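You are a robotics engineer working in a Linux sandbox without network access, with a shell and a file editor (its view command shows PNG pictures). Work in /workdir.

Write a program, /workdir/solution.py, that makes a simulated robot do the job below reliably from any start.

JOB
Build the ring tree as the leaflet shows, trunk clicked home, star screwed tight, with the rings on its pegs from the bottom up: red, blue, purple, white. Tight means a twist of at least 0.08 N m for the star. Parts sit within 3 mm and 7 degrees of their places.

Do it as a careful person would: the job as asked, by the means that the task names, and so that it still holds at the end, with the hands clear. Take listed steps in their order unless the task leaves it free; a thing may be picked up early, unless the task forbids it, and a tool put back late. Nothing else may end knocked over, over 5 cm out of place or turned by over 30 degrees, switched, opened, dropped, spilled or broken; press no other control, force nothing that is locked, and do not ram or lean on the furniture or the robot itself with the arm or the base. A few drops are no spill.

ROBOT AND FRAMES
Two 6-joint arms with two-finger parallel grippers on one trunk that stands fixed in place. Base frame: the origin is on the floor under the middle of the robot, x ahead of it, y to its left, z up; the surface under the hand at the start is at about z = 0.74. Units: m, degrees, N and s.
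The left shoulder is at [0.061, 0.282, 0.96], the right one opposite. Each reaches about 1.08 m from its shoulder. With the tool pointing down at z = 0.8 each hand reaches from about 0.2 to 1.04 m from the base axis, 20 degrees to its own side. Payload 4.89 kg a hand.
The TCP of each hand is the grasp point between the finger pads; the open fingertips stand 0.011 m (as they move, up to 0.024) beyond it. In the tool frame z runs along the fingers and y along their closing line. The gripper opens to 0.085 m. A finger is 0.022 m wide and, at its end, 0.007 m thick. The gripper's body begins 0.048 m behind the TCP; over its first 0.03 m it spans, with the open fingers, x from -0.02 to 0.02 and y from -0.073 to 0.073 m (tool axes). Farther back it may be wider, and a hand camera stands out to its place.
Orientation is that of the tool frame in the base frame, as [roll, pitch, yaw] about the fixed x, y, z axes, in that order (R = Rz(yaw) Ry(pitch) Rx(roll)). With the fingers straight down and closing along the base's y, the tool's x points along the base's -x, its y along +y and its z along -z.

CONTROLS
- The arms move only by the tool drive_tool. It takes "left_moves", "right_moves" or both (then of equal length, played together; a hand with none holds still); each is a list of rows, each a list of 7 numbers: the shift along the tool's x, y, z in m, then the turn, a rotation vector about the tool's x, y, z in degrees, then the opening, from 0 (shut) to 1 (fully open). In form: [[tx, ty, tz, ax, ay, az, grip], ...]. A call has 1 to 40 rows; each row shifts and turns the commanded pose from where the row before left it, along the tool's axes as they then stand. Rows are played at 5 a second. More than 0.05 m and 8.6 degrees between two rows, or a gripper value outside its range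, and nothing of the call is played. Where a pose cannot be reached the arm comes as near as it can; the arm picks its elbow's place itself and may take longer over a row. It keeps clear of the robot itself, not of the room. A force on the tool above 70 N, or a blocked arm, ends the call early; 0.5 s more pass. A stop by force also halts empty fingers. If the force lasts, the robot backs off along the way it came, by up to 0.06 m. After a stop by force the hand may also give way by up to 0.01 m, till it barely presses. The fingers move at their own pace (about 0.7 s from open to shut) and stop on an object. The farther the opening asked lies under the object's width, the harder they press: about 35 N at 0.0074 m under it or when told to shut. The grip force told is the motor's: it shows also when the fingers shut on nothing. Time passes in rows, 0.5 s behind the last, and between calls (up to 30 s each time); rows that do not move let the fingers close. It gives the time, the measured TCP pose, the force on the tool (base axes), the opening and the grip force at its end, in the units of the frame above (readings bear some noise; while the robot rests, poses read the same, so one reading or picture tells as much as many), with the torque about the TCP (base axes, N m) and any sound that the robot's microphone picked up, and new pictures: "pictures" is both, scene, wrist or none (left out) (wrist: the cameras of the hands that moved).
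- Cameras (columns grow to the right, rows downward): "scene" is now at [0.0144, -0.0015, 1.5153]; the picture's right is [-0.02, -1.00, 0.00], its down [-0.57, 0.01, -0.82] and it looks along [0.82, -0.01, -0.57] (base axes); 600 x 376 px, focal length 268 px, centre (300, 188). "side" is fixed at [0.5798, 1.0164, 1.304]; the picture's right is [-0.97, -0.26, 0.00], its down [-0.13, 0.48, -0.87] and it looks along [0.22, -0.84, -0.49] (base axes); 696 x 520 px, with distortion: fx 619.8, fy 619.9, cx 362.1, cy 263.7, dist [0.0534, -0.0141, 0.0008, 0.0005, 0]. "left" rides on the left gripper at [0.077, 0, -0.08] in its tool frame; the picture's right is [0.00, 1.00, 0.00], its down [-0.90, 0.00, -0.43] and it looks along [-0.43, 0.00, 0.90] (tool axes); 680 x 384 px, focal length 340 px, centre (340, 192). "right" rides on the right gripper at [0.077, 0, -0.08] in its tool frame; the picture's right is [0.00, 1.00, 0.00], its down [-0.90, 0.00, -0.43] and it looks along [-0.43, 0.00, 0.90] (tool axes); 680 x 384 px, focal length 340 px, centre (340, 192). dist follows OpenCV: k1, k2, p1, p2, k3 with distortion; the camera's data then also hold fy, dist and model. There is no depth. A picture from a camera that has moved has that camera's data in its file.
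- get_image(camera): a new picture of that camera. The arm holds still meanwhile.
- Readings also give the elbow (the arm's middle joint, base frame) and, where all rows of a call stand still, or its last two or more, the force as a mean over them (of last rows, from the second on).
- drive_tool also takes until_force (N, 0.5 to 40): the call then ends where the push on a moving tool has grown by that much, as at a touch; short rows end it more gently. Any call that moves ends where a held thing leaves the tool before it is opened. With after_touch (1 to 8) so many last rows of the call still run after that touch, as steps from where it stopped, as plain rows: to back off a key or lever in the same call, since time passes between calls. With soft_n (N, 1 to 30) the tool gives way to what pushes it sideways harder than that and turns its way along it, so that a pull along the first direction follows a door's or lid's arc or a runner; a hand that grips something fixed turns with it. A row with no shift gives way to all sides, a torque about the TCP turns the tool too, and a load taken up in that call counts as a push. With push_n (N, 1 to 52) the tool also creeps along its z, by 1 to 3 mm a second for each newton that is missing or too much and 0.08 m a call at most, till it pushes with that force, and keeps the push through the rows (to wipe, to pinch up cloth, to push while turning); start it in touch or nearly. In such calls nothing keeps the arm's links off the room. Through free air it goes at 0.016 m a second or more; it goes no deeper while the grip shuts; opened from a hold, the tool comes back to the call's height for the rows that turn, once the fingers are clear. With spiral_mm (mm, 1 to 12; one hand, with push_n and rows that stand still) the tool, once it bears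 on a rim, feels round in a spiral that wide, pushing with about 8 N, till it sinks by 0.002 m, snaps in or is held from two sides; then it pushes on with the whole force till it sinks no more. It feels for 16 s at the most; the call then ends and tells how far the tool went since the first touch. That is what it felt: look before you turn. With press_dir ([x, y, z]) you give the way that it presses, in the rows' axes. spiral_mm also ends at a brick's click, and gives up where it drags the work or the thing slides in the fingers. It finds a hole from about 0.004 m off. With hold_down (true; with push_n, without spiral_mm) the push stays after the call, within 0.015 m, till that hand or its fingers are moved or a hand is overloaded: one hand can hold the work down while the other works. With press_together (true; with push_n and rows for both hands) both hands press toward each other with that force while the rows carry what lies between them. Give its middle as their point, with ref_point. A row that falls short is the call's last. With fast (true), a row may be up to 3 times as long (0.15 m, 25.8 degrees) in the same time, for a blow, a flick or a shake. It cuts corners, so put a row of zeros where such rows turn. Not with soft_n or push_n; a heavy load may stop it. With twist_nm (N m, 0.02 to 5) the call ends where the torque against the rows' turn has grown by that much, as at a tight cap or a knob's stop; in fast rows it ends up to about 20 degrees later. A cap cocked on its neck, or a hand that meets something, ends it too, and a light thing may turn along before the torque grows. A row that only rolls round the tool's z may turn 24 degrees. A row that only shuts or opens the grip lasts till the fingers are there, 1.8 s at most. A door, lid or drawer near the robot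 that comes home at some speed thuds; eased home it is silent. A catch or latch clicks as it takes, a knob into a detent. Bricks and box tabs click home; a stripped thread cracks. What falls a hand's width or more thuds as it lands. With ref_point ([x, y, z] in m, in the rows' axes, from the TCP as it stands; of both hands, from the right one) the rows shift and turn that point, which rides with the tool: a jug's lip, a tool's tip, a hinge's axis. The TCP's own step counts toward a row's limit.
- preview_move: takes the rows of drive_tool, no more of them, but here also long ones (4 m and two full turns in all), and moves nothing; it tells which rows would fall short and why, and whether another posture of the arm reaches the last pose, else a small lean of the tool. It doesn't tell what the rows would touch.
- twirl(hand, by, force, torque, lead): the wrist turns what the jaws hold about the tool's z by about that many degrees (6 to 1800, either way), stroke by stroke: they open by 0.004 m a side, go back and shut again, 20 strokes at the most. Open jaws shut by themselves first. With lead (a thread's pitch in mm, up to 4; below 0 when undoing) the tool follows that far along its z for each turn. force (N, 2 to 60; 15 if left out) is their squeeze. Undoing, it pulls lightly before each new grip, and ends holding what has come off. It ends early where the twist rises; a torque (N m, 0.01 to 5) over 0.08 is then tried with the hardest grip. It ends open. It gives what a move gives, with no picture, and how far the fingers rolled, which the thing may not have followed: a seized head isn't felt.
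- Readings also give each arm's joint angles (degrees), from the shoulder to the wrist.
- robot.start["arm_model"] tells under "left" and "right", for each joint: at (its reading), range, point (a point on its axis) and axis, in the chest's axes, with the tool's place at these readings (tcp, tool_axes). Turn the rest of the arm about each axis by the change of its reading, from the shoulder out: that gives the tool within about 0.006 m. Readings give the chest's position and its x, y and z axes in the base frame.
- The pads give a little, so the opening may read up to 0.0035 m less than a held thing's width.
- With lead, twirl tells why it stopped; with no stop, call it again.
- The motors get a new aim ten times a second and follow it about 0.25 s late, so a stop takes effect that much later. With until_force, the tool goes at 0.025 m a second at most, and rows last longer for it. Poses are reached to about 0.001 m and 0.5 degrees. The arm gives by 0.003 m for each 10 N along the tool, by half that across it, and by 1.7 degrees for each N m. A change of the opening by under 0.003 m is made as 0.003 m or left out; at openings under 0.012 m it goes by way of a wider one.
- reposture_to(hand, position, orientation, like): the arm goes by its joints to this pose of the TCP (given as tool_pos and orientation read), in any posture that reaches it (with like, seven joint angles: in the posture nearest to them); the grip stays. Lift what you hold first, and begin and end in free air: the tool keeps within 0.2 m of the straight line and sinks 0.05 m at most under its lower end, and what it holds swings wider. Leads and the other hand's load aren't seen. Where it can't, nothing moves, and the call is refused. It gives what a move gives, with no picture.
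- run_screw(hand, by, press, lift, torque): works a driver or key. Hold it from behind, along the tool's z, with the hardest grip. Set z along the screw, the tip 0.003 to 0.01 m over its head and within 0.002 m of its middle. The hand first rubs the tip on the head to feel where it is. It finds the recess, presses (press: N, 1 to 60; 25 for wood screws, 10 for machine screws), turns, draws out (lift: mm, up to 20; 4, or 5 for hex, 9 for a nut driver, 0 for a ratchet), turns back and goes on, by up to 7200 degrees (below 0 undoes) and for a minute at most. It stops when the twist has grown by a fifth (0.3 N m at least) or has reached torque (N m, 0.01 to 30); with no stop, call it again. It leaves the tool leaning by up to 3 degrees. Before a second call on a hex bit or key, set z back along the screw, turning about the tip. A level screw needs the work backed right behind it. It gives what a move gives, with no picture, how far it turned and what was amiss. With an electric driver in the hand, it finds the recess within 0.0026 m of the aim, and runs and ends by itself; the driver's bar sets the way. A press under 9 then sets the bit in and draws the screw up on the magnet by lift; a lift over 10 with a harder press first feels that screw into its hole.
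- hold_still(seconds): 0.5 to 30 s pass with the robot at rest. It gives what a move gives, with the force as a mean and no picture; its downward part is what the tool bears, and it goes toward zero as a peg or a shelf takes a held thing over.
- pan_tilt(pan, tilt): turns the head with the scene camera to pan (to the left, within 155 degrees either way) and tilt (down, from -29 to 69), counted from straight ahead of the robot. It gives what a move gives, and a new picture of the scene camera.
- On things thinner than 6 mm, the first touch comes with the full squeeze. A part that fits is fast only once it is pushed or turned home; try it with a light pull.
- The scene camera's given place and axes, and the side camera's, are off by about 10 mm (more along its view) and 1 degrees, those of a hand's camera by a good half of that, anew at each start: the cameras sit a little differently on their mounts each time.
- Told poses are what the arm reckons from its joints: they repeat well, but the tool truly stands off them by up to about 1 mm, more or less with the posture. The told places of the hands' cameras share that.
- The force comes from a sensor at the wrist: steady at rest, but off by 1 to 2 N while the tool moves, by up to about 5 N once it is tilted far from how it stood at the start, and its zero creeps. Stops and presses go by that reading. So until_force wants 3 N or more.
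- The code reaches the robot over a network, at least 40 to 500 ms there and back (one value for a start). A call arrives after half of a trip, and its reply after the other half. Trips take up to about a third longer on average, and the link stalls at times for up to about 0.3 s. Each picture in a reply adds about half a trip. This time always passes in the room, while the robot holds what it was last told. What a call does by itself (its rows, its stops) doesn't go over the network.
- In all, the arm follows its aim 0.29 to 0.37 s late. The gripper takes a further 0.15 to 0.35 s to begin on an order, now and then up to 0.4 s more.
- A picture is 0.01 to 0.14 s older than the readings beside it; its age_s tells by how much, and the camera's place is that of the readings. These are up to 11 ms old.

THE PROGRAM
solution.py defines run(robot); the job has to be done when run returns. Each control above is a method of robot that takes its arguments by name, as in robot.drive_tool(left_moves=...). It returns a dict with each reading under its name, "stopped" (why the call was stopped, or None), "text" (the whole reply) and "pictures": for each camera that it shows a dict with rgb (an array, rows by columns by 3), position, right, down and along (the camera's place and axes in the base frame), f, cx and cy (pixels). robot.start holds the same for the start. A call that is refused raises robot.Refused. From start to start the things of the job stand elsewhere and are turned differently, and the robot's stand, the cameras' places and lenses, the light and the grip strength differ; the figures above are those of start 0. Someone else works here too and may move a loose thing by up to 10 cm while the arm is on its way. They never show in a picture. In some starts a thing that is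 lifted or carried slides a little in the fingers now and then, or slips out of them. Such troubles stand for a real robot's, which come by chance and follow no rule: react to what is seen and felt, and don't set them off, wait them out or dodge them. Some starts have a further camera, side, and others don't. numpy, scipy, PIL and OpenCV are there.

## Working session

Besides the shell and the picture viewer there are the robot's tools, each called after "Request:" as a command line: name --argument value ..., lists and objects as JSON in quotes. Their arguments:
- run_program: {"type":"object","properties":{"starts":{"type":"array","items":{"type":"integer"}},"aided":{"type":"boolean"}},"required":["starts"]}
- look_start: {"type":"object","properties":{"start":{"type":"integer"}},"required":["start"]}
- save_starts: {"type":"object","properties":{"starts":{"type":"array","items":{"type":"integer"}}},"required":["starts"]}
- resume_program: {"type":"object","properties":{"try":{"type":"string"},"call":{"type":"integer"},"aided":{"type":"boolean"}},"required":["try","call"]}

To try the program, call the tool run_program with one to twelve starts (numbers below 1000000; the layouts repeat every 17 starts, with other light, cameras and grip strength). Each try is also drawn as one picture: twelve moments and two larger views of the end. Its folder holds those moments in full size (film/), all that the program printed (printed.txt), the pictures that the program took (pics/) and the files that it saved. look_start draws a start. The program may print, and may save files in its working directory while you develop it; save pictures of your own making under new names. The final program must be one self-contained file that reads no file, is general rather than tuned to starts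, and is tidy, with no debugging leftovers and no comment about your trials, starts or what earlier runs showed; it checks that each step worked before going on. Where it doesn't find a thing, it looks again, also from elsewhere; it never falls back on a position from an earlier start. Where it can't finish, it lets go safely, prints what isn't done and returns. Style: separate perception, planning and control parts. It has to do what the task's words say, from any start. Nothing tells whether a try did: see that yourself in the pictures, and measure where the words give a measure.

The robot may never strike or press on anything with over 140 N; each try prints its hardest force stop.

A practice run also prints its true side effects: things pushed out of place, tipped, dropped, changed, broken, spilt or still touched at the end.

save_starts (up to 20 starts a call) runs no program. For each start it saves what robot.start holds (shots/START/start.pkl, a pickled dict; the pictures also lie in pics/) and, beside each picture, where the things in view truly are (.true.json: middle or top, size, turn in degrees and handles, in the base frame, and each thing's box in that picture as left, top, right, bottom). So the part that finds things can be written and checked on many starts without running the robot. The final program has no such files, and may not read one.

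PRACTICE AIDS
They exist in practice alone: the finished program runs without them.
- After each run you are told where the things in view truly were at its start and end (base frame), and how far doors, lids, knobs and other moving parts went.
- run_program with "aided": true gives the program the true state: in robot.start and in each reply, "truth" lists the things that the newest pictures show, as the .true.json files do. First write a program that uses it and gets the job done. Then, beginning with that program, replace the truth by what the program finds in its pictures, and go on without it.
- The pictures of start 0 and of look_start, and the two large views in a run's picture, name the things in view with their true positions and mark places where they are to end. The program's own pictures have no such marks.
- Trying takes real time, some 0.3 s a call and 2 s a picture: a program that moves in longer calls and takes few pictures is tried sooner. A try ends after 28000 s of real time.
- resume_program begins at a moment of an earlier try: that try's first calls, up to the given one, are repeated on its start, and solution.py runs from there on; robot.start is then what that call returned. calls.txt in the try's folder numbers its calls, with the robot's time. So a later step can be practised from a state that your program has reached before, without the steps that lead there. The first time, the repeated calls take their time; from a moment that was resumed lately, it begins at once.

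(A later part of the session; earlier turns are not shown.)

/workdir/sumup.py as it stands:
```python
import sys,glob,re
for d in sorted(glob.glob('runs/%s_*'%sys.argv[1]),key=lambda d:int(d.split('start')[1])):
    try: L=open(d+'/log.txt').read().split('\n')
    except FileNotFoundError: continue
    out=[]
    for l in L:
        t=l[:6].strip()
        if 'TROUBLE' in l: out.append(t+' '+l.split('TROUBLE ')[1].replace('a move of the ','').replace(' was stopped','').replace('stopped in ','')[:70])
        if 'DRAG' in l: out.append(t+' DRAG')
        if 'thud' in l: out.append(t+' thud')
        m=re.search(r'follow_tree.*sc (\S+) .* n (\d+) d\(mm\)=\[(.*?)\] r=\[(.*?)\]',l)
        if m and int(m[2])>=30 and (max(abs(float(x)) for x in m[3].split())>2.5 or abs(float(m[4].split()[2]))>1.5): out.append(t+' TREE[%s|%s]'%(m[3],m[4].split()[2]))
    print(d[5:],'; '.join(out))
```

Request:
run_program --starts '[116,11,118,119,120,121,122,123,124,125,126,127]'

```text
start 116: the program ran to its end; ended at 1482 s after 583 calls; force stops 0; side effects: none; picture: runs/035_start116/film.png
truly, at the start (base frame, m): tree base middle [0.902, 0.104, 0.765], turned 87.0 degrees; wooden bead middle [0.608, 0.118, 0.753], turned 69.0 degrees; longest bough middle [0.766, 0.423, 0.757], turned 95.0 degrees; red ring middle [0.704, -0.231, 0.745], turned 69.0 degrees; red ring middle [0.883, -0.247, 0.745], turned 60.0 degrees; wooden bead middle [0.8, 0.257, 0.753], turned 29.0 degrees; long bough middle [0.938, 0.311, 0.757], turned -108.0 degrees; blue ring middle [0.702, 0.048, 0.745], turned 22.0 degrees; blue ring middle [0.824, -0.115, 0.745], turned -152.0 degrees; wooden bead middle [0.723, -0.154, 0.753], turned 110.0 degrees; medium bough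 middle [0.623, 0.271, 0.757], turned 84.0 degrees; purple ring middle [0.724, 0.1, 0.745], turned 81.0 degrees; purple ring middle [0.96, -0.087, 0.745], turned -12.0 degrees; wooden bead middle [0.658, 0.103, 0.753], turned 2.0 degrees; short bough middle [0.845, 0.358, 0.757], turned -74.0 degrees; white ring middle [0.798, 0.019, 0.745], turned 80.0 degrees
truly, at the end (base frame, m): tree base middle [0.802, 0.145, 0.765], turned 85.0 degrees; wooden bead middle [0.802, 0.145, 0.879], turned 86.0 degrees; longest bough middle [0.802, 0.146, 0.833], turned -95.0 degrees; red ring middle [0.81, 0.244, 0.833], turned 93.0 degrees; red ring middle [0.793, 0.048, 0.833], turned 85.0 degrees; wooden bead middle [0.801, 0.146, 0.803], turned 25.0 degrees; long bough middle [0.803, 0.145, 0.871], turned 175.0 degrees; blue ring middle [0.726, 0.151, 0.871], turned 19.0 degrees; blue ring middle [0.88, 0.138, 0.871], turned -170.0 degrees; wooden bead middle [0.803, 0.145, 0.917], turned 118.0 degrees; medium bough middle [0.802, 0.145, 0.909], turned -95.0 degrees; purple ring middle [0.797, 0.087, 0.909], turned 25.0 degrees; purple ring middle [0.808, 0.202, 0.909], turned -94.0 degrees; wooden bead middle [0.801, 0.145, 0.841], turned 19.0 degrees; short bough middle [0.802, 0.145, 0.947], turned -5.0 degrees; white ring middle [0.84, 0.142, 0.947], turned -5.0 degrees
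The ring tree is built, its trunk clicked home and its star tight.

start 11: the program ran to its end; ended at 1532 s after 625 calls; force stops 0; side effects: none; picture: runs/035_start11/film.png
truly, at the start (base frame, m): tree base middle [0.769, 0.014, 0.765], turned 160.0 degrees; wooden bead middle [0.623, 0.17, 0.753], turned 54.0 degrees; longest bough middle [0.807, 0.328, 0.757], turned -93.0 degrees; red ring middle [0.952, 0.136, 0.745], turned 155.0 degrees; red ring middle [0.877, -0.12, 0.745], turned 42.0 degrees; wooden bead middle [0.757, -0.215, 0.753], turned 65.0 degrees; long bough middle [0.91, 0.327, 0.757], turned 100.0 degrees; blue ring middle [0.696, -0.126, 0.745], turned 42.0 degrees; blue ring middle [0.914, -0.212, 0.745], turned -96.0 degrees; wooden bead middle [0.589, 0.068, 0.753], turned -71.0 degrees; medium bough middle [0.612, 0.314, 0.757], turned -89.0 degrees; purple ring middle [0.925, 0.038, 0.745], turned 83.0 degrees; purple ring middle [0.834, -0.297, 0.745], turned -4.0 degrees; wooden bead middle [0.643, 0.014, 0.753], turned -11.0 degrees; short bough middle [0.909, 0.187, 0.757], turned 5.0 degrees; white ring middle [0.735, 0.178, 0.745], turned -121.0 degrees
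truly, at the end (base frame, m): tree base middle [0.769, 0.076, 0.765], turned 163.0 degrees; wooden bead middle [0.769, 0.076, 0.841], turned 46.0 degrees; longest bough middle [0.769, 0.076, 0.833], turned 72.0 degrees; red ring middle [0.741, -0.018, 0.833], turned 179.0 degrees; red ring middle [0.798, 0.168, 0.833], turned 25.0 degrees; wooden bead middle [0.769, 0.076, 0.917], turned 74.0 degrees; long bough middle [0.77, 0.076, 0.871], turned 163.0 degrees; blue ring middle [0.845, 0.054, 0.871], turned 86.0 degrees; blue ring middle [0.696, 0.1, 0.871], turned -62.0 degrees; wooden bead middle [0.769, 0.076, 0.879], turned -61.0 degrees; medium bough middle [0.77, 0.076, 0.909], turned -106.0 degrees; purple ring middle [0.787, 0.131, 0.909], turned 16.0 degrees; purple ring middle [0.754, 0.021, 0.909], turned 42.0 degrees; wooden bead middle [0.769, 0.076, 0.803], turned -4.0 degrees; short bough middle [0.77, 0.076, 0.947], turned -17.0 degrees; white ring middle [0.733, 0.088, 0.947], turned -96.0 degrees
The ring tree is built, its trunk clicked home and its star tight.

start 118: the program ran to its end; ended at 1611 s after 603 calls; force stops 0; side effects: none; picture: runs/035_start118/film.png
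truly, at the start (base frame, m): tree base middle [0.847, 0.301, 0.765], turned -92.0 degrees; wooden bead middle [0.97, 0.324, 0.753], turned 69.0 degrees; longest bough middle [0.763, 0.554, 0.757], turned -77.0 degrees; red ring middle [0.675, 0.151, 0.745], turned -115.0 degrees; red ring middle [0.952, 0.183, 0.745], turned 62.0 degrees; wooden bead middle [0.731, 0.183, 0.753], turned -135.0 degrees; long bough middle [0.966, 0.542, 0.757], turned -112.0 degrees; blue ring middle [0.848, 0.03, 0.745], turned -102.0 degrees; blue ring middle [0.883, 0.08, 0.745], turned 106.0 degrees; wooden bead middle [0.633, -0.023, 0.753], turned -4.0 degrees; medium bough middle [0.654, 0.6, 0.757], turned -75.0 degrees; purple ring middle [0.994, 0.256, 0.745], turned 82.0 degrees; purple ring middle [0.637, 0.062, 0.745], turned -7.0 degrees; wooden bead middle [0.889, 0.192, 0.753], turned -24.0 degrees; short bough middle [0.85, 0.631, 0.757], turned -79.0 degrees; white ring middle [0.625, 0.197, 0.745], turned -23.0 degrees
truly, at the end (base frame, m): tree base middle [0.847, 0.301, 0.765], turned -92.0 degrees; wooden bead middle [0.847, 0.301, 0.841], turned 132.0 degrees; longest bough middle [0.847, 0.301, 0.833], turned 88.0 degrees; red ring middle [0.843, 0.204, 0.833], turned -117.0 degrees; red ring middle [0.849, 0.399, 0.833], turned 58.0 degrees; wooden bead middle [0.847, 0.301, 0.879], turned -136.0 degrees; long bough middle [0.847, 0.301, 0.871], turned 177.0 degrees; blue ring middle [0.925, 0.297, 0.871], turned -63.0 degrees; blue ring middle [0.77, 0.305, 0.871], turned 119.0 degrees; wooden bead middle [0.848, 0.302, 0.917], turned 30.0 degrees; medium bough middle [0.847, 0.301, 0.909], turned 88.0 degrees; purple ring middle [0.849, 0.358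, 0.909], turned 65.0 degrees; purple ring middle [0.844, 0.244, 0.909], turned -55.0 degrees; wooden bead middle [0.847, 0.302, 0.803], turned -16.0 degrees; short bough middle [0.847, 0.301, 0.947], turned 178.0 degrees; white ring middle [0.81, 0.303, 0.947], turned -9.0 degrees
The ring tree is built, its trunk clicked home and its star tight.

start 119: the program ran to its end; ended at 2648 s after 1085 calls; force stops 0; side effects: none; picture: runs/035_start119/film.png
truly, at the start (base frame, m): tree base middle [0.78, 0.178, 0.765], turned -85.0 degrees; wooden bead middle [0.911, 0.078, 0.753], turned -81.0 degrees; longest bough middle [0.747, 0.473, 0.757], turned 63.0 degrees; red ring middle [0.845, -0.06, 0.745], turned 49.0 degrees; red ring middle [0.834, 0.014, 0.745], turned -19.0 degrees; wooden bead middle [0.741, -0.111, 0.753], turned -74.0 degrees; long bough middle [0.94, 0.244, 0.757], turned 62.0 degrees; blue ring middle [0.649, 0.047, 0.745], turned 132.0 degrees; blue ring middle [0.923, -0.11, 0.745], turned -24.0 degrees; wooden bead middle [0.657, 0.146, 0.753], turned 13.0 degrees; medium bough middle [0.607, 0.441, 0.757], turned -108.0 degrees; purple ring middle [0.593, 0.113, 0.745], turned 79.0 degrees; purple ring middle [0.701, -0.312, 0.745], turned -128.0 degrees; wooden bead middle [0.751, -0.041, 0.753], turned 137.0 degrees; short bough middle [0.892, 0.45, 0.757], turned 104.0 degrees; white ring middle [0.805, -0.112, 0.745], turned -6.0 degrees
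truly, at the end (base frame, m): tree base middle [0.78, 0.178, 0.765], turned -85.0 degrees; wooden bead middle [0.779, 0.178, 0.841], turned -11.0 degrees; longest bough middle [0.779, 0.178, 0.833], turned -85.0 degrees; red ring middle [0.79, 0.08, 0.833], turned 59.0 degrees; red ring middle [0.769, 0.275, 0.833], turned -74.0 degrees; wooden bead middle [0.779, 0.178, 0.917], turned -50.0 degrees; long bough middle [0.78, 0.178, 0.871], turned 5.0 degrees; blue ring middle [0.703, 0.17, 0.871], turned 137.0 degrees; blue ring middle [0.857, 0.186, 0.871], turned -108.0 degrees; wooden bead middle [0.781, 0.178, 0.803], turned 19.0 degrees; medium bough middle [0.78, 0.178, 0.909], turned 94.0 degrees; purple ring middle [0.786, 0.12, 0.909], turned 33.0 degrees; purple ring middle [0.777, 0.235, 0.909], turned -115.0 degrees; wooden bead middle [0.78, 0.177, 0.879], turned 149.0 degrees; short bough middle [0.78, 0.178, 0.947], turned -175.0 degrees; white ring middle [0.818, 0.181, 0.947], turned 30.0 degrees
Stopped because the white ring isn't as the plan had it. Not done: white ring on the short bough; bead on the trunk; top bough on the trunk; star on the trunk

start 120: the program ran to its end; ended at 1461 s after 496 calls; force stops 0; side effects: none; picture: runs/035_start120/film.png
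truly, at the start (base frame, m): tree base middle [0.764, 0.247, 0.765], turned 28.0 degrees; wooden bead middle [0.631, -0.054, 0.753], turned 154.0 degrees; longest bough middle [0.919, 0.395, 0.757], turned 77.0 degrees; red ring middle [0.881, 0.032, 0.745], turned -42.0 degrees; red ring middle [0.737, -0.129, 0.745], turned 146.0 degrees; wooden bead middle [0.905, 0.23, 0.753], turned -74.0 degrees; long bough middle [0.719, 0.548, 0.757], turned -9.0 degrees; blue ring middle [0.63, -0.171, 0.745], turned 123.0 degrees; blue ring middle [0.716, 0.044, 0.745], turned 167.0 degrees; wooden bead middle [0.942, 0.004, 0.753], turned 174.0 degrees; medium bough middle [0.553, 0.351, 0.757], turned -101.0 degrees; purple ring middle [0.747, -0.005, 0.745], turned 109.0 degrees; purple ring middle [0.749, -0.061, 0.745], turned -1.0 degrees; wooden bead middle [0.632, 0.106, 0.753], turned 52.0 degrees; short bough middle [0.726, 0.433, 0.757], turned 64.0 degrees; white ring middle [0.563, 0.228, 0.745], turned -35.0 degrees
truly, at the end (base frame, m): tree base middle [0.764, 0.247, 0.765], turned 28.0 degrees; wooden bead middle [0.764, 0.247, 0.917], turned 179.0 degrees; longest bough middle [0.764, 0.247, 0.833], turned 118.0 degrees; red ring middle [0.718, 0.333, 0.833], turned -74.0 degrees; red ring middle [0.811, 0.161, 0.833], turned 179.0 degrees; wooden bead middle [0.764, 0.247, 0.803], turned -102.0 degrees; long bough middle [0.764, 0.247, 0.871], turned 29.0 degrees; blue ring middle [0.833, 0.285, 0.871], turned 152.0 degrees; blue ring middle [0.697, 0.21, 0.871], turned 179.0 degrees; wooden bead middle [0.764, 0.247, 0.879], turned -177.0 degrees; medium bough middle [0.764, 0.246, 0.909], turned 119.0 degrees; purple ring middle [0.792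, 0.196, 0.909], turned 93.0 degrees; purple ring middle [0.737, 0.297, 0.909], turned -2.0 degrees; wooden bead middle [0.764, 0.246, 0.841], turned 70.0 degrees; short bough middle [0.764, 0.247, 0.947], turned 29.0 degrees; white ring middle [0.798, 0.265, 0.947], turned -31.0 degrees
The ring tree is built, its trunk clicked home and its star tight.

start 121: the program ran to its end; ended at 1453 s after 533 calls; force stops 0; side effects: none; picture: runs/035_start121/film.png
truly, at the start (base frame, m): tree base middle [0.876, 0.196, 0.765], turned -117.0 degrees; wooden bead middle [0.642, 0.171, 0.753], turned 175.0 degrees; longest bough middle [0.7, 0.49, 0.757], turned -90.0 degrees; red ring middle [0.614, 0.045, 0.745], turned -154.0 degrees; red ring middle [0.587, 0.115, 0.745], turned -27.0 degrees; wooden bead middle [0.957, -0.035, 0.753], turned 109.0 degrees; long bough middle [0.898, 0.408, 0.757], turned -99.0 degrees; blue ring middle [0.809, -0.256, 0.745], turned -111.0 degrees; blue ring middle [0.691, 0.233, 0.745], turned 69.0 degrees; wooden bead middle [0.716, 0.004, 0.753], turned -118.0 degrees; medium bough middle [0.597, 0.549, 0.757], turned -45.0 degrees; purple ring middle [0.635, -0.126, 0.745], turned -36.0 degrees; purple ring middle [0.535, -0.196, 0.745], turned 4.0 degrees; wooden bead middle [0.697, 0.085, 0.753], turned -153.0 degrees; short bough middle [0.797, 0.399, 0.757], turned 76.0 degrees; white ring middle [0.918, 0.068, 0.745], turned 14.0 degrees
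truly, at the end (base frame, m): tree base middle [0.824, 0.213, 0.765], turned -118.0 degrees; wooden bead middle [0.824, 0.213, 0.841], turned 169.0 degrees; longest bough middle [0.824, 0.213, 0.833], turned -117.0 degrees; red ring middle [0.779, 0.127, 0.833], turned -137.0 degrees; red ring middle [0.869, 0.3, 0.833], turned -8.0 degrees; wooden bead middle [0.823, 0.213, 0.917], turned 121.0 degrees; long bough middle [0.824, 0.213, 0.871], turned -28.0 degrees; blue ring middle [0.893, 0.178, 0.871], turned -29.0 degrees; blue ring middle [0.755, 0.25, 0.871], turned 9.0 degrees; wooden bead middle [0.823, 0.213, 0.879], turned -114.0 degrees; medium bough middle [0.824, 0.213, 0.909], turned 62.0 degrees; purple ring middle [0.797, 0.162, 0.909], turned 34.0 degrees; purple ring middle [0.85, 0.264, 0.909], turned 76.0 degrees; wooden bead middle [0.823, 0.213, 0.803], turned -149.0 degrees; short bough middle [0.824, 0.214, 0.947], turned 152.0 degrees; white ring middle [0.789, 0.232, 0.947], turned 1.0 degrees
The ring tree is built, its trunk clicked home and its star tight.

start 122: the program ran to its end; ended at 1390 s after 507 calls; force stops 0; side effects: none; picture: runs/035_start122/film.png
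truly, at the start (base frame, m): tree base middle [0.848, 0.237, 0.765], turned 137.0 degrees; wooden bead middle [0.715, 0.023, 0.753], turned -99.0 degrees; longest bough middle [0.63, 0.535, 0.757], turned 35.0 degrees; red ring middle [0.94, 0.02, 0.745], turned -104.0 degrees; red ring middle [0.697, 0.141, 0.745], turned -33.0 degrees; wooden bead middle [0.649, -0.155, 0.753], turned -52.0 degrees; long bough middle [0.793, 0.456, 0.757], turned -95.0 degrees; blue ring middle [0.81, -0.008, 0.745], turned -134.0 degrees; blue ring middle [0.917, 0.093, 0.745], turned 143.0 degrees; wooden bead middle [0.52, 0.127, 0.753], turned -24.0 degrees; medium bough middle [0.636, 0.312, 0.757], turned 104.0 degrees; purple ring middle [0.76, -0.07, 0.745], turned 60.0 degrees; purple ring middle [0.816, 0.102, 0.745], turned 122.0 degrees; wooden bead middle [0.793, 0.046, 0.753], turned -139.0 degrees; short bough middle [0.906, 0.552, 0.757], turned -60.0 degrees; white ring middle [0.708, 0.188, 0.745], turned 151.0 degrees
truly, at the end (base frame, m): tree base middle [0.848, 0.237, 0.765], turned 137.0 degrees; wooden bead middle [0.848, 0.237, 0.841], turned -87.0 degrees; longest bough middle [0.848, 0.237, 0.833], turned 47.0 degrees; red ring middle [0.782, 0.166, 0.833], turned -103.0 degrees; red ring middle [0.915, 0.308, 0.833], turned -60.0 degrees; wooden bead middle [0.847, 0.237, 0.955], turned -30.0 degrees; long bough middle [0.848, 0.237, 0.871], turned 137.0 degrees; blue ring middle [0.904, 0.183, 0.871], turned -132.0 degrees; blue ring middle [0.79, 0.29, 0.871], turned 136.0 degrees; wooden bead middle [0.847, 0.237, 0.879], turned 3.0 degrees; medium bough middle [0.848, 0.237, 0.909], turned -133.0 degrees; purple ring middle [0.887, 0.279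, 0.909], turned 107.0 degrees; purple ring middle [0.809, 0.194, 0.909], turned 169.0 degrees; wooden bead middle [0.848, 0.237, 0.803], turned -124.0 degrees; short bough middle [0.848, 0.237, 0.947], turned -43.0 degrees; white ring middle [0.876, 0.211, 0.947], turned 125.0 degrees
The ring tree is built, its trunk clicked home and its star tight.

start 123: the program ran to its end; ended at 1742 s after 655 calls; force stops 0; side effects: none; picture: runs/035_start123/film.png
truly, at the start (base frame, m): tree base middle [0.723, 0.181, 0.765], turned 136.0 degrees; wooden bead middle [0.74, -0.099, 0.753], turned -78.0 degrees; longest bough middle [0.687, 0.444, 0.757], turned -87.0 degrees; red ring middle [0.749, 0.003, 0.745], turned -75.0 degrees; red ring middle [0.836, 0.011, 0.745], turned 29.0 degrees; wooden bead middle [0.66, -0.089, 0.753], turned -126.0 degrees; long bough middle [0.917, 0.48, 0.757], turned 90.0 degrees; blue ring middle [0.887, 0.03, 0.745], turned 130.0 degrees; blue ring middle [0.948, -0.081, 0.745], turned 17.0 degrees; wooden bead middle [0.909, -0.2, 0.753], turned -102.0 degrees; medium bough middle [0.565, 0.189, 0.757], turned 105.0 degrees; purple ring middle [0.585, 0.073, 0.745], turned 87.0 degrees; purple ring middle [0.671, -0.25, 0.745], turned -160.0 degrees; wooden bead middle [0.592, -0.119, 0.753], turned 82.0 degrees; short bough middle [0.784, 0.466, 0.757], turned -82.0 degrees; white ring middle [0.923, 0.143, 0.745], turned 175.0 degrees
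truly, at the end (base frame, m): tree base middle [0.721, 0.182, 0.765], turned 133.0 degrees; wooden bead middle [0.72, 0.181, 0.841], turned -74.0 degrees; longest bough middle [0.721, 0.182, 0.833], turned -137.0 degrees; red ring middle [0.794, 0.249, 0.833], turned 89.0 degrees; red ring middle [0.651, 0.116, 0.833], turned 41.0 degrees; wooden bead middle [0.721, 0.181, 0.803], turned -108.0 degrees; long bough middle [0.721, 0.183, 0.871], turned 133.0 degrees; blue ring middle [0.669, 0.24, 0.871], turned 103.0 degrees; blue ring middle [0.774, 0.125, 0.871], turned 57.0 degrees; wooden bead middle [0.72, 0.182, 0.955], turned -124.0 degrees; medium bough middle [0.721, 0.182, 0.909], turned 41.0 degrees; purple ring middle [0.678, 0.144, 0.909], turned 113.0 degrees; purple ring middle [0.765, 0.219, 0.909], turned 153.0 degrees; wooden bead middle [0.721, 0.182, 0.879], turned 100.0 degrees; short bough middle [0.721, 0.182, 0.947], turned 132.0 degrees; white ring middle [0.697, 0.21, 0.947], turned -128.0 degrees
The ring tree is built, its trunk clicked home and its star tight.

start 124: the program ran to its end; ended at 1714 s after 700 calls; force stops 0; side effects: none; picture: runs/035_start124/film.png
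truly, at the start (base frame, m): tree base middle [0.762, 0.246, 0.765], turned 111.0 degrees; wooden bead middle [0.801, 0.017, 0.753], turned 103.0 degrees; longest bough middle [0.693, 0.511, 0.757], turned -89.0 degrees; red ring middle [0.66, 0.118, 0.745], turned 84.0 degrees; red ring middle [0.629, 0.178, 0.745], turned 27.0 degrees; wooden bead middle [0.572, 0.187, 0.753], turned 130.0 degrees; long bough middle [0.945, 0.408, 0.757], turned -101.0 degrees; blue ring middle [0.626, -0.234, 0.745], turned -93.0 degrees; blue ring middle [0.932, 0.133, 0.745], turned 26.0 degrees; wooden bead middle [0.613, -0.014, 0.753], turned 167.0 degrees; medium bough middle [0.599, 0.341, 0.757], turned -118.0 degrees; purple ring middle [0.827, -0.069, 0.745], turned -92.0 degrees; purple ring middle [0.617, 0.035, 0.745], turned 127.0 degrees; wooden bead middle [0.729, 0.068, 0.753], turned -142.0 degrees; short bough middle [0.747, 0.461, 0.757], turned -86.0 degrees; white ring middle [0.851, -0.019, 0.745], turned 111.0 degrees
truly, at the end (base frame, m): tree base middle [0.761, 0.247, 0.765], turned 110.0 degrees; wooden bead middle [0.762, 0.246, 0.879], turned 123.0 degrees; longest bough middle [0.762, 0.247, 0.833], turned -71.0 degrees; red ring middle [0.794, 0.155, 0.833], turned 81.0 degrees; red ring middle [0.731, 0.34, 0.833], turned 49.0 degrees; wooden bead middle [0.761, 0.247, 0.841], turned -118.0 degrees; long bough middle [0.762, 0.247, 0.871], turned -161.0 degrees; blue ring middle [0.689, 0.222, 0.871], turned -56.0 degrees; blue ring middle [0.835, 0.273, 0.871], turned 24.0 degrees; wooden bead middle [0.761, 0.246, 0.917], turned 177.0 degrees; medium bough middle [0.762, 0.247, 0.909], turned 110.0 degrees; purple ring middle [0.743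, 0.302, 0.909], turned -71.0 degrees; purple ring middle [0.781, 0.193, 0.909], turned 133.0 degrees; wooden bead middle [0.761, 0.247, 0.803], turned -133.0 degrees; short bough middle [0.762, 0.247, 0.947], turned 19.0 degrees; white ring middle [0.798, 0.26, 0.947], turned 130.0 degrees
The ring tree is built, its trunk clicked home and its star tight.

start 125: the program ran to its end; ended at 1486 s after 521 calls; force stops 0; side effects: none; picture: runs/035_start125/film.png
truly, at the start (base frame, m): tree base middle [0.768, 0.21, 0.765], turned 78.0 degrees; wooden bead middle [0.837, 0.012, 0.753], turned -60.0 degrees; longest bough middle [0.699, 0.464, 0.757], turned -91.0 degrees; red ring middle [0.815, 0.067, 0.745], turned 5.0 degrees; red ring middle [0.93, 0.009, 0.745], turned -170.0 degrees; wooden bead middle [0.738, 0.075, 0.753], turned 31.0 degrees; long bough middle [0.868, 0.466, 0.757], turned -82.0 degrees; blue ring middle [0.716, -0.231, 0.745], turned -47.0 degrees; blue ring middle [0.838, -0.038, 0.745], turned -89.0 degrees; wooden bead middle [0.554, 0.132, 0.753], turned 81.0 degrees; medium bough middle [0.591, 0.445, 0.757], turned -139.0 degrees; purple ring middle [0.923, -0.056, 0.745], turned 128.0 degrees; purple ring middle [0.775, 0.011, 0.745], turned 2.0 degrees; wooden bead middle [0.693, -0.074, 0.753], turned -28.0 degrees; short bough middle [0.974, 0.421, 0.757], turned 124.0 degrees; white ring middle [0.673, 0.065, 0.745], turned 169.0 degrees
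truly, at the end (base frame, m): tree base middle [0.767, 0.21, 0.765], turned 78.0 degrees; wooden bead middle [0.767, 0.21, 0.841], turned -56.0 degrees; longest bough middle [0.767, 0.211, 0.833], turned -102.0 degrees; red ring middle [0.788, 0.306, 0.833], turned 3.0 degrees; red ring middle [0.746, 0.114, 0.833], turned -147.0 degrees; wooden bead middle [0.767, 0.21, 0.803], turned 32.0 degrees; long bough middle [0.768, 0.21, 0.871], turned 168.0 degrees; blue ring middle [0.844, 0.195, 0.871], turned 2.0 degrees; blue ring middle [0.692, 0.227, 0.871], turned -86.0 degrees; wooden bead middle [0.767, 0.211, 0.879], turned 75.0 degrees; medium bough middle [0.767, 0.211, 0.909], turned -101.0 degrees; purple ring middle [0.779, 0.268, 0.909], turned 71.0 degrees; purple ring middle [0.756, 0.154, 0.909], turned 34.0 degrees; wooden bead middle [0.767, 0.21, 0.917], turned -8.0 degrees; short bough middle [0.767, 0.21, 0.947], turned 171.0 degrees; white ring middle [0.804, 0.203, 0.947], turned 170.0 degrees
The ring tree is built, its trunk clicked home and its star tight.

start 126: the program ran to its end; ended at 1332 s after 533 calls; force stops 0; side effects: none; picture: runs/035_start126/film.png
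truly, at the start (base frame, m): tree base middle [0.943, -0.006, 0.765], turned 94.0 degrees; wooden bead middle [0.591, 0.385, 0.753], turned -177.0 degrees; longest bough middle [0.741, 0.532, 0.757], turned -99.0 degrees; red ring middle [0.773, 0.202, 0.745], turned 151.0 degrees; red ring middle [0.814, 0.151, 0.745], turned 149.0 degrees; wooden bead middle [0.785, 0.05, 0.753], turned 126.0 degrees; long bough middle [0.902, 0.535, 0.757], turned 85.0 degrees; blue ring middle [0.832, -0.143, 0.745], turned 151.0 degrees; blue ring middle [0.915, 0.308, 0.745], turned 72.0 degrees; wooden bead middle [0.644, 0.191, 0.753], turned 49.0 degrees; medium bough middle [0.784, 0.326, 0.757], turned 32.0 degrees; purple ring middle [0.655, 0.354, 0.745], turned 122.0 degrees; purple ring middle [0.619, -0.182, 0.745], turned 17.0 degrees; wooden bead middle [0.703, 0.198, 0.753], turned -106.0 degrees; short bough middle [0.82, 0.584, 0.757], turned -76.0 degrees; white ring middle [0.971, 0.378, 0.745], turned -101.0 degrees
truly, at the end (base frame, m): tree base middle [0.769, -0.067, 0.765], turned 93.0 degrees; wooden bead middle [0.768, -0.066, 0.955], turned 153.0 degrees; longest bough middle [0.769, -0.067, 0.833], turned 93.0 degrees; red ring middle [0.775, -0.166, 0.833], turned 109.0 degrees; red ring middle [0.765, 0.03, 0.833], turned 137.0 degrees; wooden bead middle [0.769, -0.066, 0.803], turned 108.0 degrees; long bough middle [0.769, -0.066, 0.871], turned 3.0 degrees; blue ring middle [0.69, -0.071, 0.871], turned -148.0 degrees; blue ring middle [0.847, -0.062, 0.871], turned 45.0 degrees; wooden bead middle [0.768, -0.066, 0.917], turned 32.0 degrees; medium bough middle [0.769, -0.067, 0.909], turned -87.0 degrees; purple ring middle [0.765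, -0.009, 0.909], turned 65.0 degrees; purple ring middle [0.772, -0.126, 0.909], turned 64.0 degrees; wooden bead middle [0.769, -0.067, 0.879], turned -117.0 degrees; short bough middle [0.769, -0.067, 0.947], turned -177.0 degrees; white ring middle [0.732, -0.07, 0.947], turned -126.0 degrees
The ring tree is built, its trunk clicked home and its star tight.

start 127: the program ran to its end; ended at 1651 s after 674 calls; force stops 0; side effects: none; picture: runs/035_start127/film.png
truly, at the start (base frame, m): tree base middle [0.868, 0.207, 0.765], turned -174.0 degrees; wooden bead middle [0.607, 0.32, 0.753], turned 107.0 degrees; longest bough middle [0.72, 0.486, 0.757], turned 94.0 degrees; red ring middle [0.593, 0.238, 0.745], turned 59.0 degrees; red ring middle [0.909, -0.081, 0.745], turned 125.0 degrees; wooden bead middle [0.778, 0.027, 0.753], turned 26.0 degrees; long bough middle [0.897, 0.46, 0.757], turned 100.0 degrees; blue ring middle [0.674, 0.015, 0.745], turned 70.0 degrees; blue ring middle [0.587, -0.016, 0.745], turned -112.0 degrees; wooden bead middle [0.678, -0.037, 0.753], turned -134.0 degrees; medium bough middle [0.636, 0.543, 0.757], turned -87.0 degrees; purple ring middle [0.865, 0.048, 0.745], turned 177.0 degrees; purple ring middle [0.722, 0.078, 0.745], turned 63.0 degrees; wooden bead middle [0.774, -0.085, 0.753], turned 107.0 degrees; short bough middle [0.82, 0.402, 0.757], turned 80.0 degrees; white ring middle [0.721, 0.128, 0.745], turned -150.0 degrees
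truly, at the end (base frame, m): tree base middle [0.823, 0.204, 0.765], turned -174.0 degrees; wooden bead middle [0.822, 0.204, 0.841], turned 103.0 degrees; longest bough middle [0.823, 0.205, 0.833], turned -84.0 degrees; red ring middle [0.813, 0.302, 0.833], turned 49.0 degrees; red ring middle [0.833, 0.108, 0.833], turned 130.0 degrees; wooden bead middle [0.822, 0.203, 0.803], turned 34.0 degrees; long bough middle [0.822, 0.205, 0.871], turned 6.0 degrees; blue ring middle [0.745, 0.196, 0.871], turned 107.0 degrees; blue ring middle [0.9, 0.213, 0.871], turned -113.0 degrees; wooden bead middle [0.822, 0.204, 0.879], turned -121.0 degrees; medium bough middle [0.823, 0.204, 0.909], turned 96.0 degrees; purple ring middle [0.818, 0.261, 0.909], turned 98.0 degrees; purple ring middle [0.829, 0.147, 0.909], turned 34.0 degrees; wooden bead middle [0.822, 0.205, 0.917], turned 128.0 degrees; short bough middle [0.822, 0.205, 0.947], turned -174.0 degrees; white ring middle [0.859, 0.209, 0.947], turned -142.0 degrees
The ring tree is built, its trunk clicked home and its star tight.
```

```bash
cd /workdir; python3 sumup.py 035 | cut -c1-400
```

```text
035_start11 104.9 the base isn't between the fingers; 133.6 TREE[38.6 61.7  1.9|4.2]; 169.6 left hand: row 7 (left hand): the held thing left the tool; the comman; 1190.0 left hand: row 7 (left hand): the held thing left the tool; the comman
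035_start116 260.6 the bead isn't between the fingers
035_start118 238.9 the longest bough isn't where it was; 316.4 left hand: row 11 (left hand): the held thing left the tool; the comma; 782.9 left hand: row 8 (left hand): the held thing left the tool; the comman
035_start119 176.1 the fingers missed the trunk; 520.6 the red ring isn't between the fingers; 624.7 the fingers missed the red ring; 728.8 the red ring isn't between the fingers; 870.9 the bead isn't as the plan had it; 887.9 the bead isn't as the plan had it; 904.8 the bead isn't as the plan had it; 914.1 the bead isn't between the fingers; 1024.5 the bead isn't as the plan had it; 1041.3 the be
035_start120 
035_start121 
035_start122 
035_start123 252.0 the longest bough isn't where it was; 399.5 thud; 399.5 left hand: row 6 (left hand): the held thing left the tool; the comman; 944.6 the fingers missed the purple ring; 1023.0 the fingers missed the purple ring; 1385.0 TREE[-3.3 -0.2 -0.5|0.4]
035_start124 387.2 thud; 387.2 right hand: row 8 (right hand): the held thing left the tool; the comm; 472.4 the bead isn't between the fingers; 556.9 the bead isn't between the fingers; 796.4 the blue ring isn't between the fingers
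035_start125 
035_start126 
035_start127 240.8 left hand: row 5 (left hand): the held thing left the tool; the comman; 456.6 left hand: row 7 (left hand): the held thing left the tool; the comman; 663.9 left hand: row 5 (left hand): the held thing left the tool; the comman; 812.9 left hand: row 6 (left hand): the held thing left the tool; the comman; 1213.4 left hand: row 6 (left hand): the held thing left the tool; the comm
```

```bash
cd /workdir && grep -nE "TROUBLE|PICK|FOUND|SURVEY|HUNT|DRAG" runs/035_start119/log.txt | cut -c1-220 | head -120
```

```text
9:  28.6 FOUND v [0, 1, 2, 3, 4, 5, 6, 7] 21 long bough 0.943 0.243 s0.82; longest bough 0.748 0.473 s0.81; short bough 0.893 0.449 s0.80; bead 0.658 0.146 s0.73; bead 0.914 0.076 s0.73; trunk 0.665 -0.122 s0.73; base 0.
14:  67.6 FOUND v [0, 1, 2, 3, 10, 11, 4, 5, 6, 7, 8, 9] 21 short bough 0.892 0.450 s0.81; long bough 0.941 0.244 s0.81; longest bough 0.748 0.473 s0.75; trunk 0.664 -0.122 s0.72; bead 0.912 0.078 s0.71; bead 0.741 -0.10
16: 105.0 PICK star [0.991 0.033] left tilt 144 cam high at [0.    0.013 0.008] cost 5.6 to [ 0.81  -0.157] call 30
29: 149.6 PICK trunk [ 0.664 -0.122] right tilt 45 cam low at [-0.02 -0.    0.1 ] cost 0.6 to base call 43
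37: 176.1 TROUBLE the fingers missed the trunk
38: 178.0 SURVEY call 51 doubted ['trunk']
56: 241.3 HUNT ['trunk'] at [ 0.654 -0.119  0.766] v [29, 30, 31] ('trunk', array([ 0.665, -0.128,  0.747]), 'lean 90') None
60: 256.0 SURVEYED missing {}
61: 256.0 PICK trunk [ 0.665 -0.128] left tilt 68 cam low at [-0.022 -0.     0.096] cost 0.6 to base call 87
96: 344.3 PICK bead [0.657 0.146] left tilt 40 cam low at [-0.008  0.     0.031] cost 0.7 to trunk call 121
117: 394.1 PICK longest bough [0.748 0.473] left tilt 28 cam low at [-0.031  0.     0.028] cost 1.1 to trunk call 138
144: 465.5 PICK red ring [0.836 0.014] left tilt 28 cam low at [-0.005  0.     0.029] cost 0.6 to longest bough call 170
164: 505.4 PICK red ring [ 0.845 -0.06 ] right tilt 15 cam low at [-0.004  0.     0.028] cost 0.3 to longest bough call 184
170: 520.6 TROUBLE the red ring isn't between the fingers
171: 522.9 SURVEY call 190 doubted ['red ring']
189: 588.6 HUNT ['ring'] at [ 0.887 -0.118  0.746] v [73, 74, 75] ('ring', array([ 0.886, -0.117,  0.746]), 'lean 0') None
191: 606.4 SURVEYED missing {}
192: 606.4 PICK red ring [ 0.886 -0.117] right tilt 15 cam low at [-0.004  0.     0.028] cost 0.4 to longest bough call 223
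200: 624.7 TROUBLE the fingers missed the red ring
201: 626.8 SURVEY call 231 doubted ['red ring']
225: 701.7 HUNT ['ring'] at [ 0.887 -0.117  0.747] v [92, 93, 94] ('ring', array([ 0.886, -0.117,  0.746]), 'lean 0') None
229: 720.1 SURVEYED missing {}
230: 720.1 PICK red ring [ 0.886 -0.117] right tilt 28 cam low at [-0.005  0.     0.029] cost 0.5 to longest bough call 273
236: 728.8 TROUBLE the red ring isn't between the fingers
237: 731.1 SURVEY call 278 doubted ['red ring']
255: 796.1 HUNT ['ring'] at [ 0.885 -0.118  0.75 ] v [110, 111, 112] ('ring', array([ 0.886, -0.117,  0.746]), 'lean 0') None
259: 813.5 SURVEYED missing {}
260: 813.5 PICK red ring [ 0.886 -0.117] left tilt 28 cam low at [-0.005  0.     0.029] cost 0.6 to longest bough call 314
284: 855.6 PICK bead [0.912 0.077] right tilt 40 cam low at [-0.008  0.     0.031] cost 0.7 to trunk call 331
287: 870.9 TROUBLE the bead isn't as the plan had it
288: 870.9 PICK bead [0.914 0.084] left tilt 40 cam low at [-0.008  0.     0.031] cost 0.8 to trunk call 334
291: 887.9 TROUBLE the bead isn't as the plan had it
292: 887.9 PICK bead [0.911 0.077] right tilt 47 cam low at [-0.008  0.     0.03 ] cost 0.8 to trunk call 337
295: 904.8 TROUBLE the bead isn't as the plan had it
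296: 904.8 PICK bead [0.915 0.084] right tilt 40 cam low at [-0.008  0.     0.031] cost 0.8 to trunk call 340
302: 914.1 TROUBLE the bead isn't between the fingers
303: 916.5 SURVEY call 345 doubted ['bead']
321: 976.6 HUNT ['bead'] at [0.914 0.072 0.754] v [137, 138, 139] ('bead', array([0.911, 0.078, 0.753]), 'lean 0') None
326:1011.5 SURVEYED missing {}
327:1011.5 PICK bead [0.911 0.078] right tilt 47 cam low at [-0.008  0.     0.03 ] cost 1.0 to trunk call 384
330:1024.5 TROUBLE the bead isn't as the plan had it
331:1024.5 PICK bead [0.915 0.085] left tilt 40 cam low at [-0.008  0.     0.031] cost 0.9 to trunk call 387
334:1041.3 TROUBLE the bead isn't as the plan had it
335:1041.3 PICK bead [0.911 0.077] left tilt 47 cam low at [-0.008  0.     0.03 ] cost 1.4 to trunk call 390
356:1087.8 PICK long bough [0.941 0.244] left tilt 0 cam low at [-0.     0.     0.026] cost 2.6 to [0.737 0.473] call 407
369:1119.5 PICK long bough [0.737 0.473] left tilt 28 cam low at [-0.031  0.     0.028] cost 0.9 to trunk call 420
391:1174.5 PICK blue ring [0.65  0.046] left tilt 0 cam low at [-0.     0.     0.026] cost 0.0 to long bough call 447
411:1202.9 PICK blue ring [ 0.924 -0.106] left tilt 28 cam low at [-0.005  0.     0.029] cost 1.4 to long bough call 461
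431:1237.6 PICK bead [ 0.751 -0.041] left tilt 40 cam low at [-0.008  0.     0.031] cost 0.7 to trunk call 475
451:1282.2 PICK medium bough [0.608 0.441] left tilt 0 cam low at [-0.04   0.     0.026] cost 0.8 to trunk call 491
472:1336.2 PICK purple ring [0.596 0.108] left tilt 0 cam low at [-0.     0.     0.026] cost 0.1 to medium bough call 515
475:1341.9 TROUBLE the purple ring isn't as the plan had it
476:1341.9 PICK purple ring [0.592 0.114] left tilt 0 cam low at [-0.     0.     0.026] cost 0.2 to medium bough call 517
496:1370.1 PICK purple ring [ 0.701 -0.311] left tilt 28 cam low at [-0.005  0.     0.029] cost 0.5 to medium bough call 531
516:1405.3 PICK bead [ 0.741 -0.109] left tilt 40 cam low at [-0.008  0.     0.031] cost 0.7 to trunk call 545
536:1446.2 PICK short bough [0.892 0.45 ] left tilt 15 cam low at [-0.004  0.     0.028] cost 0.4 to trunk call 561
557:1495.5 PICK white ring [0.926 0.   ] right tilt 42 cam low at [-0.008  0.     0.027] cost 0.7 to short bough call 586
560:1507.5 TROUBLE the white ring isn't as the plan had it
561:1507.5 PICK white ring [0.933 0.002] right tilt 42 cam low at [-0.008  0.     0.027] cost 0.9 to short bough call 589
567:1514.2 TROUBLE the white ring isn't between the fingers
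568:1516.5 SURVEY call 594 doubted ['white ring']
582:1567.5 HUNT ['ring'] at [0.932 0.001 0.744] v [212, 213, 214] ('ring', array([0.925, 0.001, 0.745]), 'lean 0') None
583:1567.5 SURVEYED missing {}
584:1567.5 PICK white ring [ 0.809 -0.109] left tilt 15 cam low at [-0.004  0.     0.028] cost 0.3 to short bough call 619
604:1604.4 PICK white ring [0.925 0.001] right tilt 28 cam low at [-0.005  0.     0.029] cost 0.5 to short bough call 633
610:1621.0 TROUBLE the white ring isn't between the fingers
611:1623.3 SURVEY call 639 doubted ['white ring']
624:1672.0 HUNT ['ring'] at [0.931 0.001 0.745] v [229, 230, 231] ('ring', array([0.925, 0.001, 0.745]), 'lean 0') None
625:1672.0 SURVEYED missing {}
626:1672.0 PICK white ring [0.925 0.001] right tilt 28 cam low at [-0.005  0.     0.029] cost 0.6 to short bough call 662
632:1696.4 TROUBLE the white ring isn't between the fingers
633:1698.7 SURVEY call 668 doubted ['white ring']
647:1745.4 HUNT ['ring'] at [ 0.927 -0.003  0.746] v [242, 243, 244] ('ring', array([ 0.925, -0.   ,  0.746]), 'lean 0') None
648:1745.4 SURVEYED missing {}
649:1745.4 PICK white ring [ 0.925 -0.   ] right tilt 42 cam low at [-0.008  0.     0.027] cost 0.7 to short bough call 692
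652:1754.5 TROUBLE the white ring isn't as the plan had it
653:1754.5 PICK white ring [0.933 0.002] right tilt 42 cam low at [-0.008  0.     0.027] cost 0.9 to short bough call 694
659:1761.3 TROUBLE the white ring isn't between the fingers
660:1763.6 SURVEY call 699 doubted ['white ring']
674:1814.2 HUNT ['ring'] at [0.931 0.001 0.744] v [256, 257, 258] ('ring', array([0.925, 0.001, 0.745]), 'lean 0') None
675:1814.2 SURVEYED missing {}
676:1814.2 PICK white ring [0.925 0.001] right tilt 15 cam low at [-0.004  0.     0.028] cost 1.1 to short bough call 724
684:1842.9 TROUBLE the fingers missed the white ring
685:1845.1 SURVEY call 732 doubted ['white ring']
704:1905.1 HUNT ['ring'] at [0.932 0.    0.745] v [271, 272, 273] ('ring', array([0.925, 0.001, 0.745]), 'lean 0') None
705:1905.1 SURVEYED missing {}
706:1905.1 PICK white ring [0.925 0.001] right tilt 15 cam low at [-0.004  0.     0.028] cost 1.2 to short bough call 761
714:1931.2 TROUBLE the fingers missed the white ring
715:1933.3 SURVEY call 769 doubted ['white ring']
729:1979.7 HUNT ['ring'] at [ 0.927 -0.003  0.747] v [284, 285, 286] ('ring', array([ 0.926, -0.   ,  0.746]), 'lean 0') None
730:1979.7 SURVEYED missing {}
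731:1979.7 PICK white ring [ 0.926 -0.   ] right tilt 42 cam high at [-0.008  0.     0.027] cost 1.5 to short bough call 793
739:2000.3 TROUBLE the fingers missed the white ring
740:2002.4 SURVEY call 800 doubted ['white ring']
754:2047.4 HUNT ['ring'] at [ 0.93  -0.001  0.746] v [297, 298, 299] ('ring', array([ 0.926, -0.   ,  0.746]), 'lean 0') None
755:2047.4 SURVEYED missing {}
756:2047.4 PICK white ring [ 0.926 -0.   ] right tilt 28 cam high at [-0.005  0.     0.029] cost 1.6 to short bough call 824
764:2068.4 TROUBLE the fingers missed the white ring
765:2070.5 SURVEY call 831 doubted ['white ring']
778:2119.0 HUNT ['ring'] at [0.931 0.    0.745] v [309, 310, 311] ('ring', array([0.925, 0.001, 0.745]), 'lean 0') None
779:2119.0 SURVEYED missing {}
780:2119.0 PICK white ring [0.925 0.001] right tilt 42 cam high at [-0.008  0.     0.027] cost 1.7 to short bough call 854
788:2147.8 TROUBLE the fingers missed the white ring
789:2149.9 SURVEY call 862 doubted ['white ring']
803:2196.1 HUNT ['ring'] at [ 0.929 -0.002  0.746] v [322, 323, 324] ('ring', array([ 0.926, -0.   ,  0.746]), 'lean 0') None
804:2196.1 SURVEYED missing {}
805:2196.1 PICK white ring [ 0.926 -0.   ] right tilt 28 cam low at [-0.005  0.     0.029] cost 1.7 to short bough call 886
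811:2210.1 TROUBLE the white ring isn't between the fingers
812:2212.4 SURVEY call 891 doubted ['white ring']
826:2258.2 HUNT ['ring'] at [ 0.931 -0.     0.744] v [335, 336, 337] ('ring', array([ 0.925, -0.   ,  0.746]), 'lean 0') None
827:2258.2 SURVEYED missing {}
828:2258.2 PICK white ring [ 0.925 -0.   ] right tilt 28 cam high at [-0.005  0.     0.029] cost 1.7 to short bough call 915
836:2279.3 TROUBLE the fingers missed the white ring
837:2281.4 SURVEY call 922 doubted ['white ring']
857:2332.4 HUNT ['ring', 'star'] at [ 0.806 -0.182  0.756] v [350, 351, 352] ('star', array([ 0.811, -0.19 ,  0.75 ]), 'lean 99') None
862:2352.7 HUNT ['ring'] at [ 0.93  -0.002  0.745] v [353, 354, 355] ('ring', array([ 0.926, -0.   ,  0.746]), 'lean 0') None
863:2352.7 SURVEYED missing {}
864:2352.7 PICK white ring [ 0.926 -0.   ] right tilt 42 cam low at [-0.008  0.     0.027] cost 1.9 to short bough call 956
867:2359.3 TROUBLE the white ring isn't as the plan had it
868:2359.3 PICK white ring [0.933 0.002] right tilt 55 cam high at [-0.012  0.     0.025] cost 2.2 to short bough call 958
```

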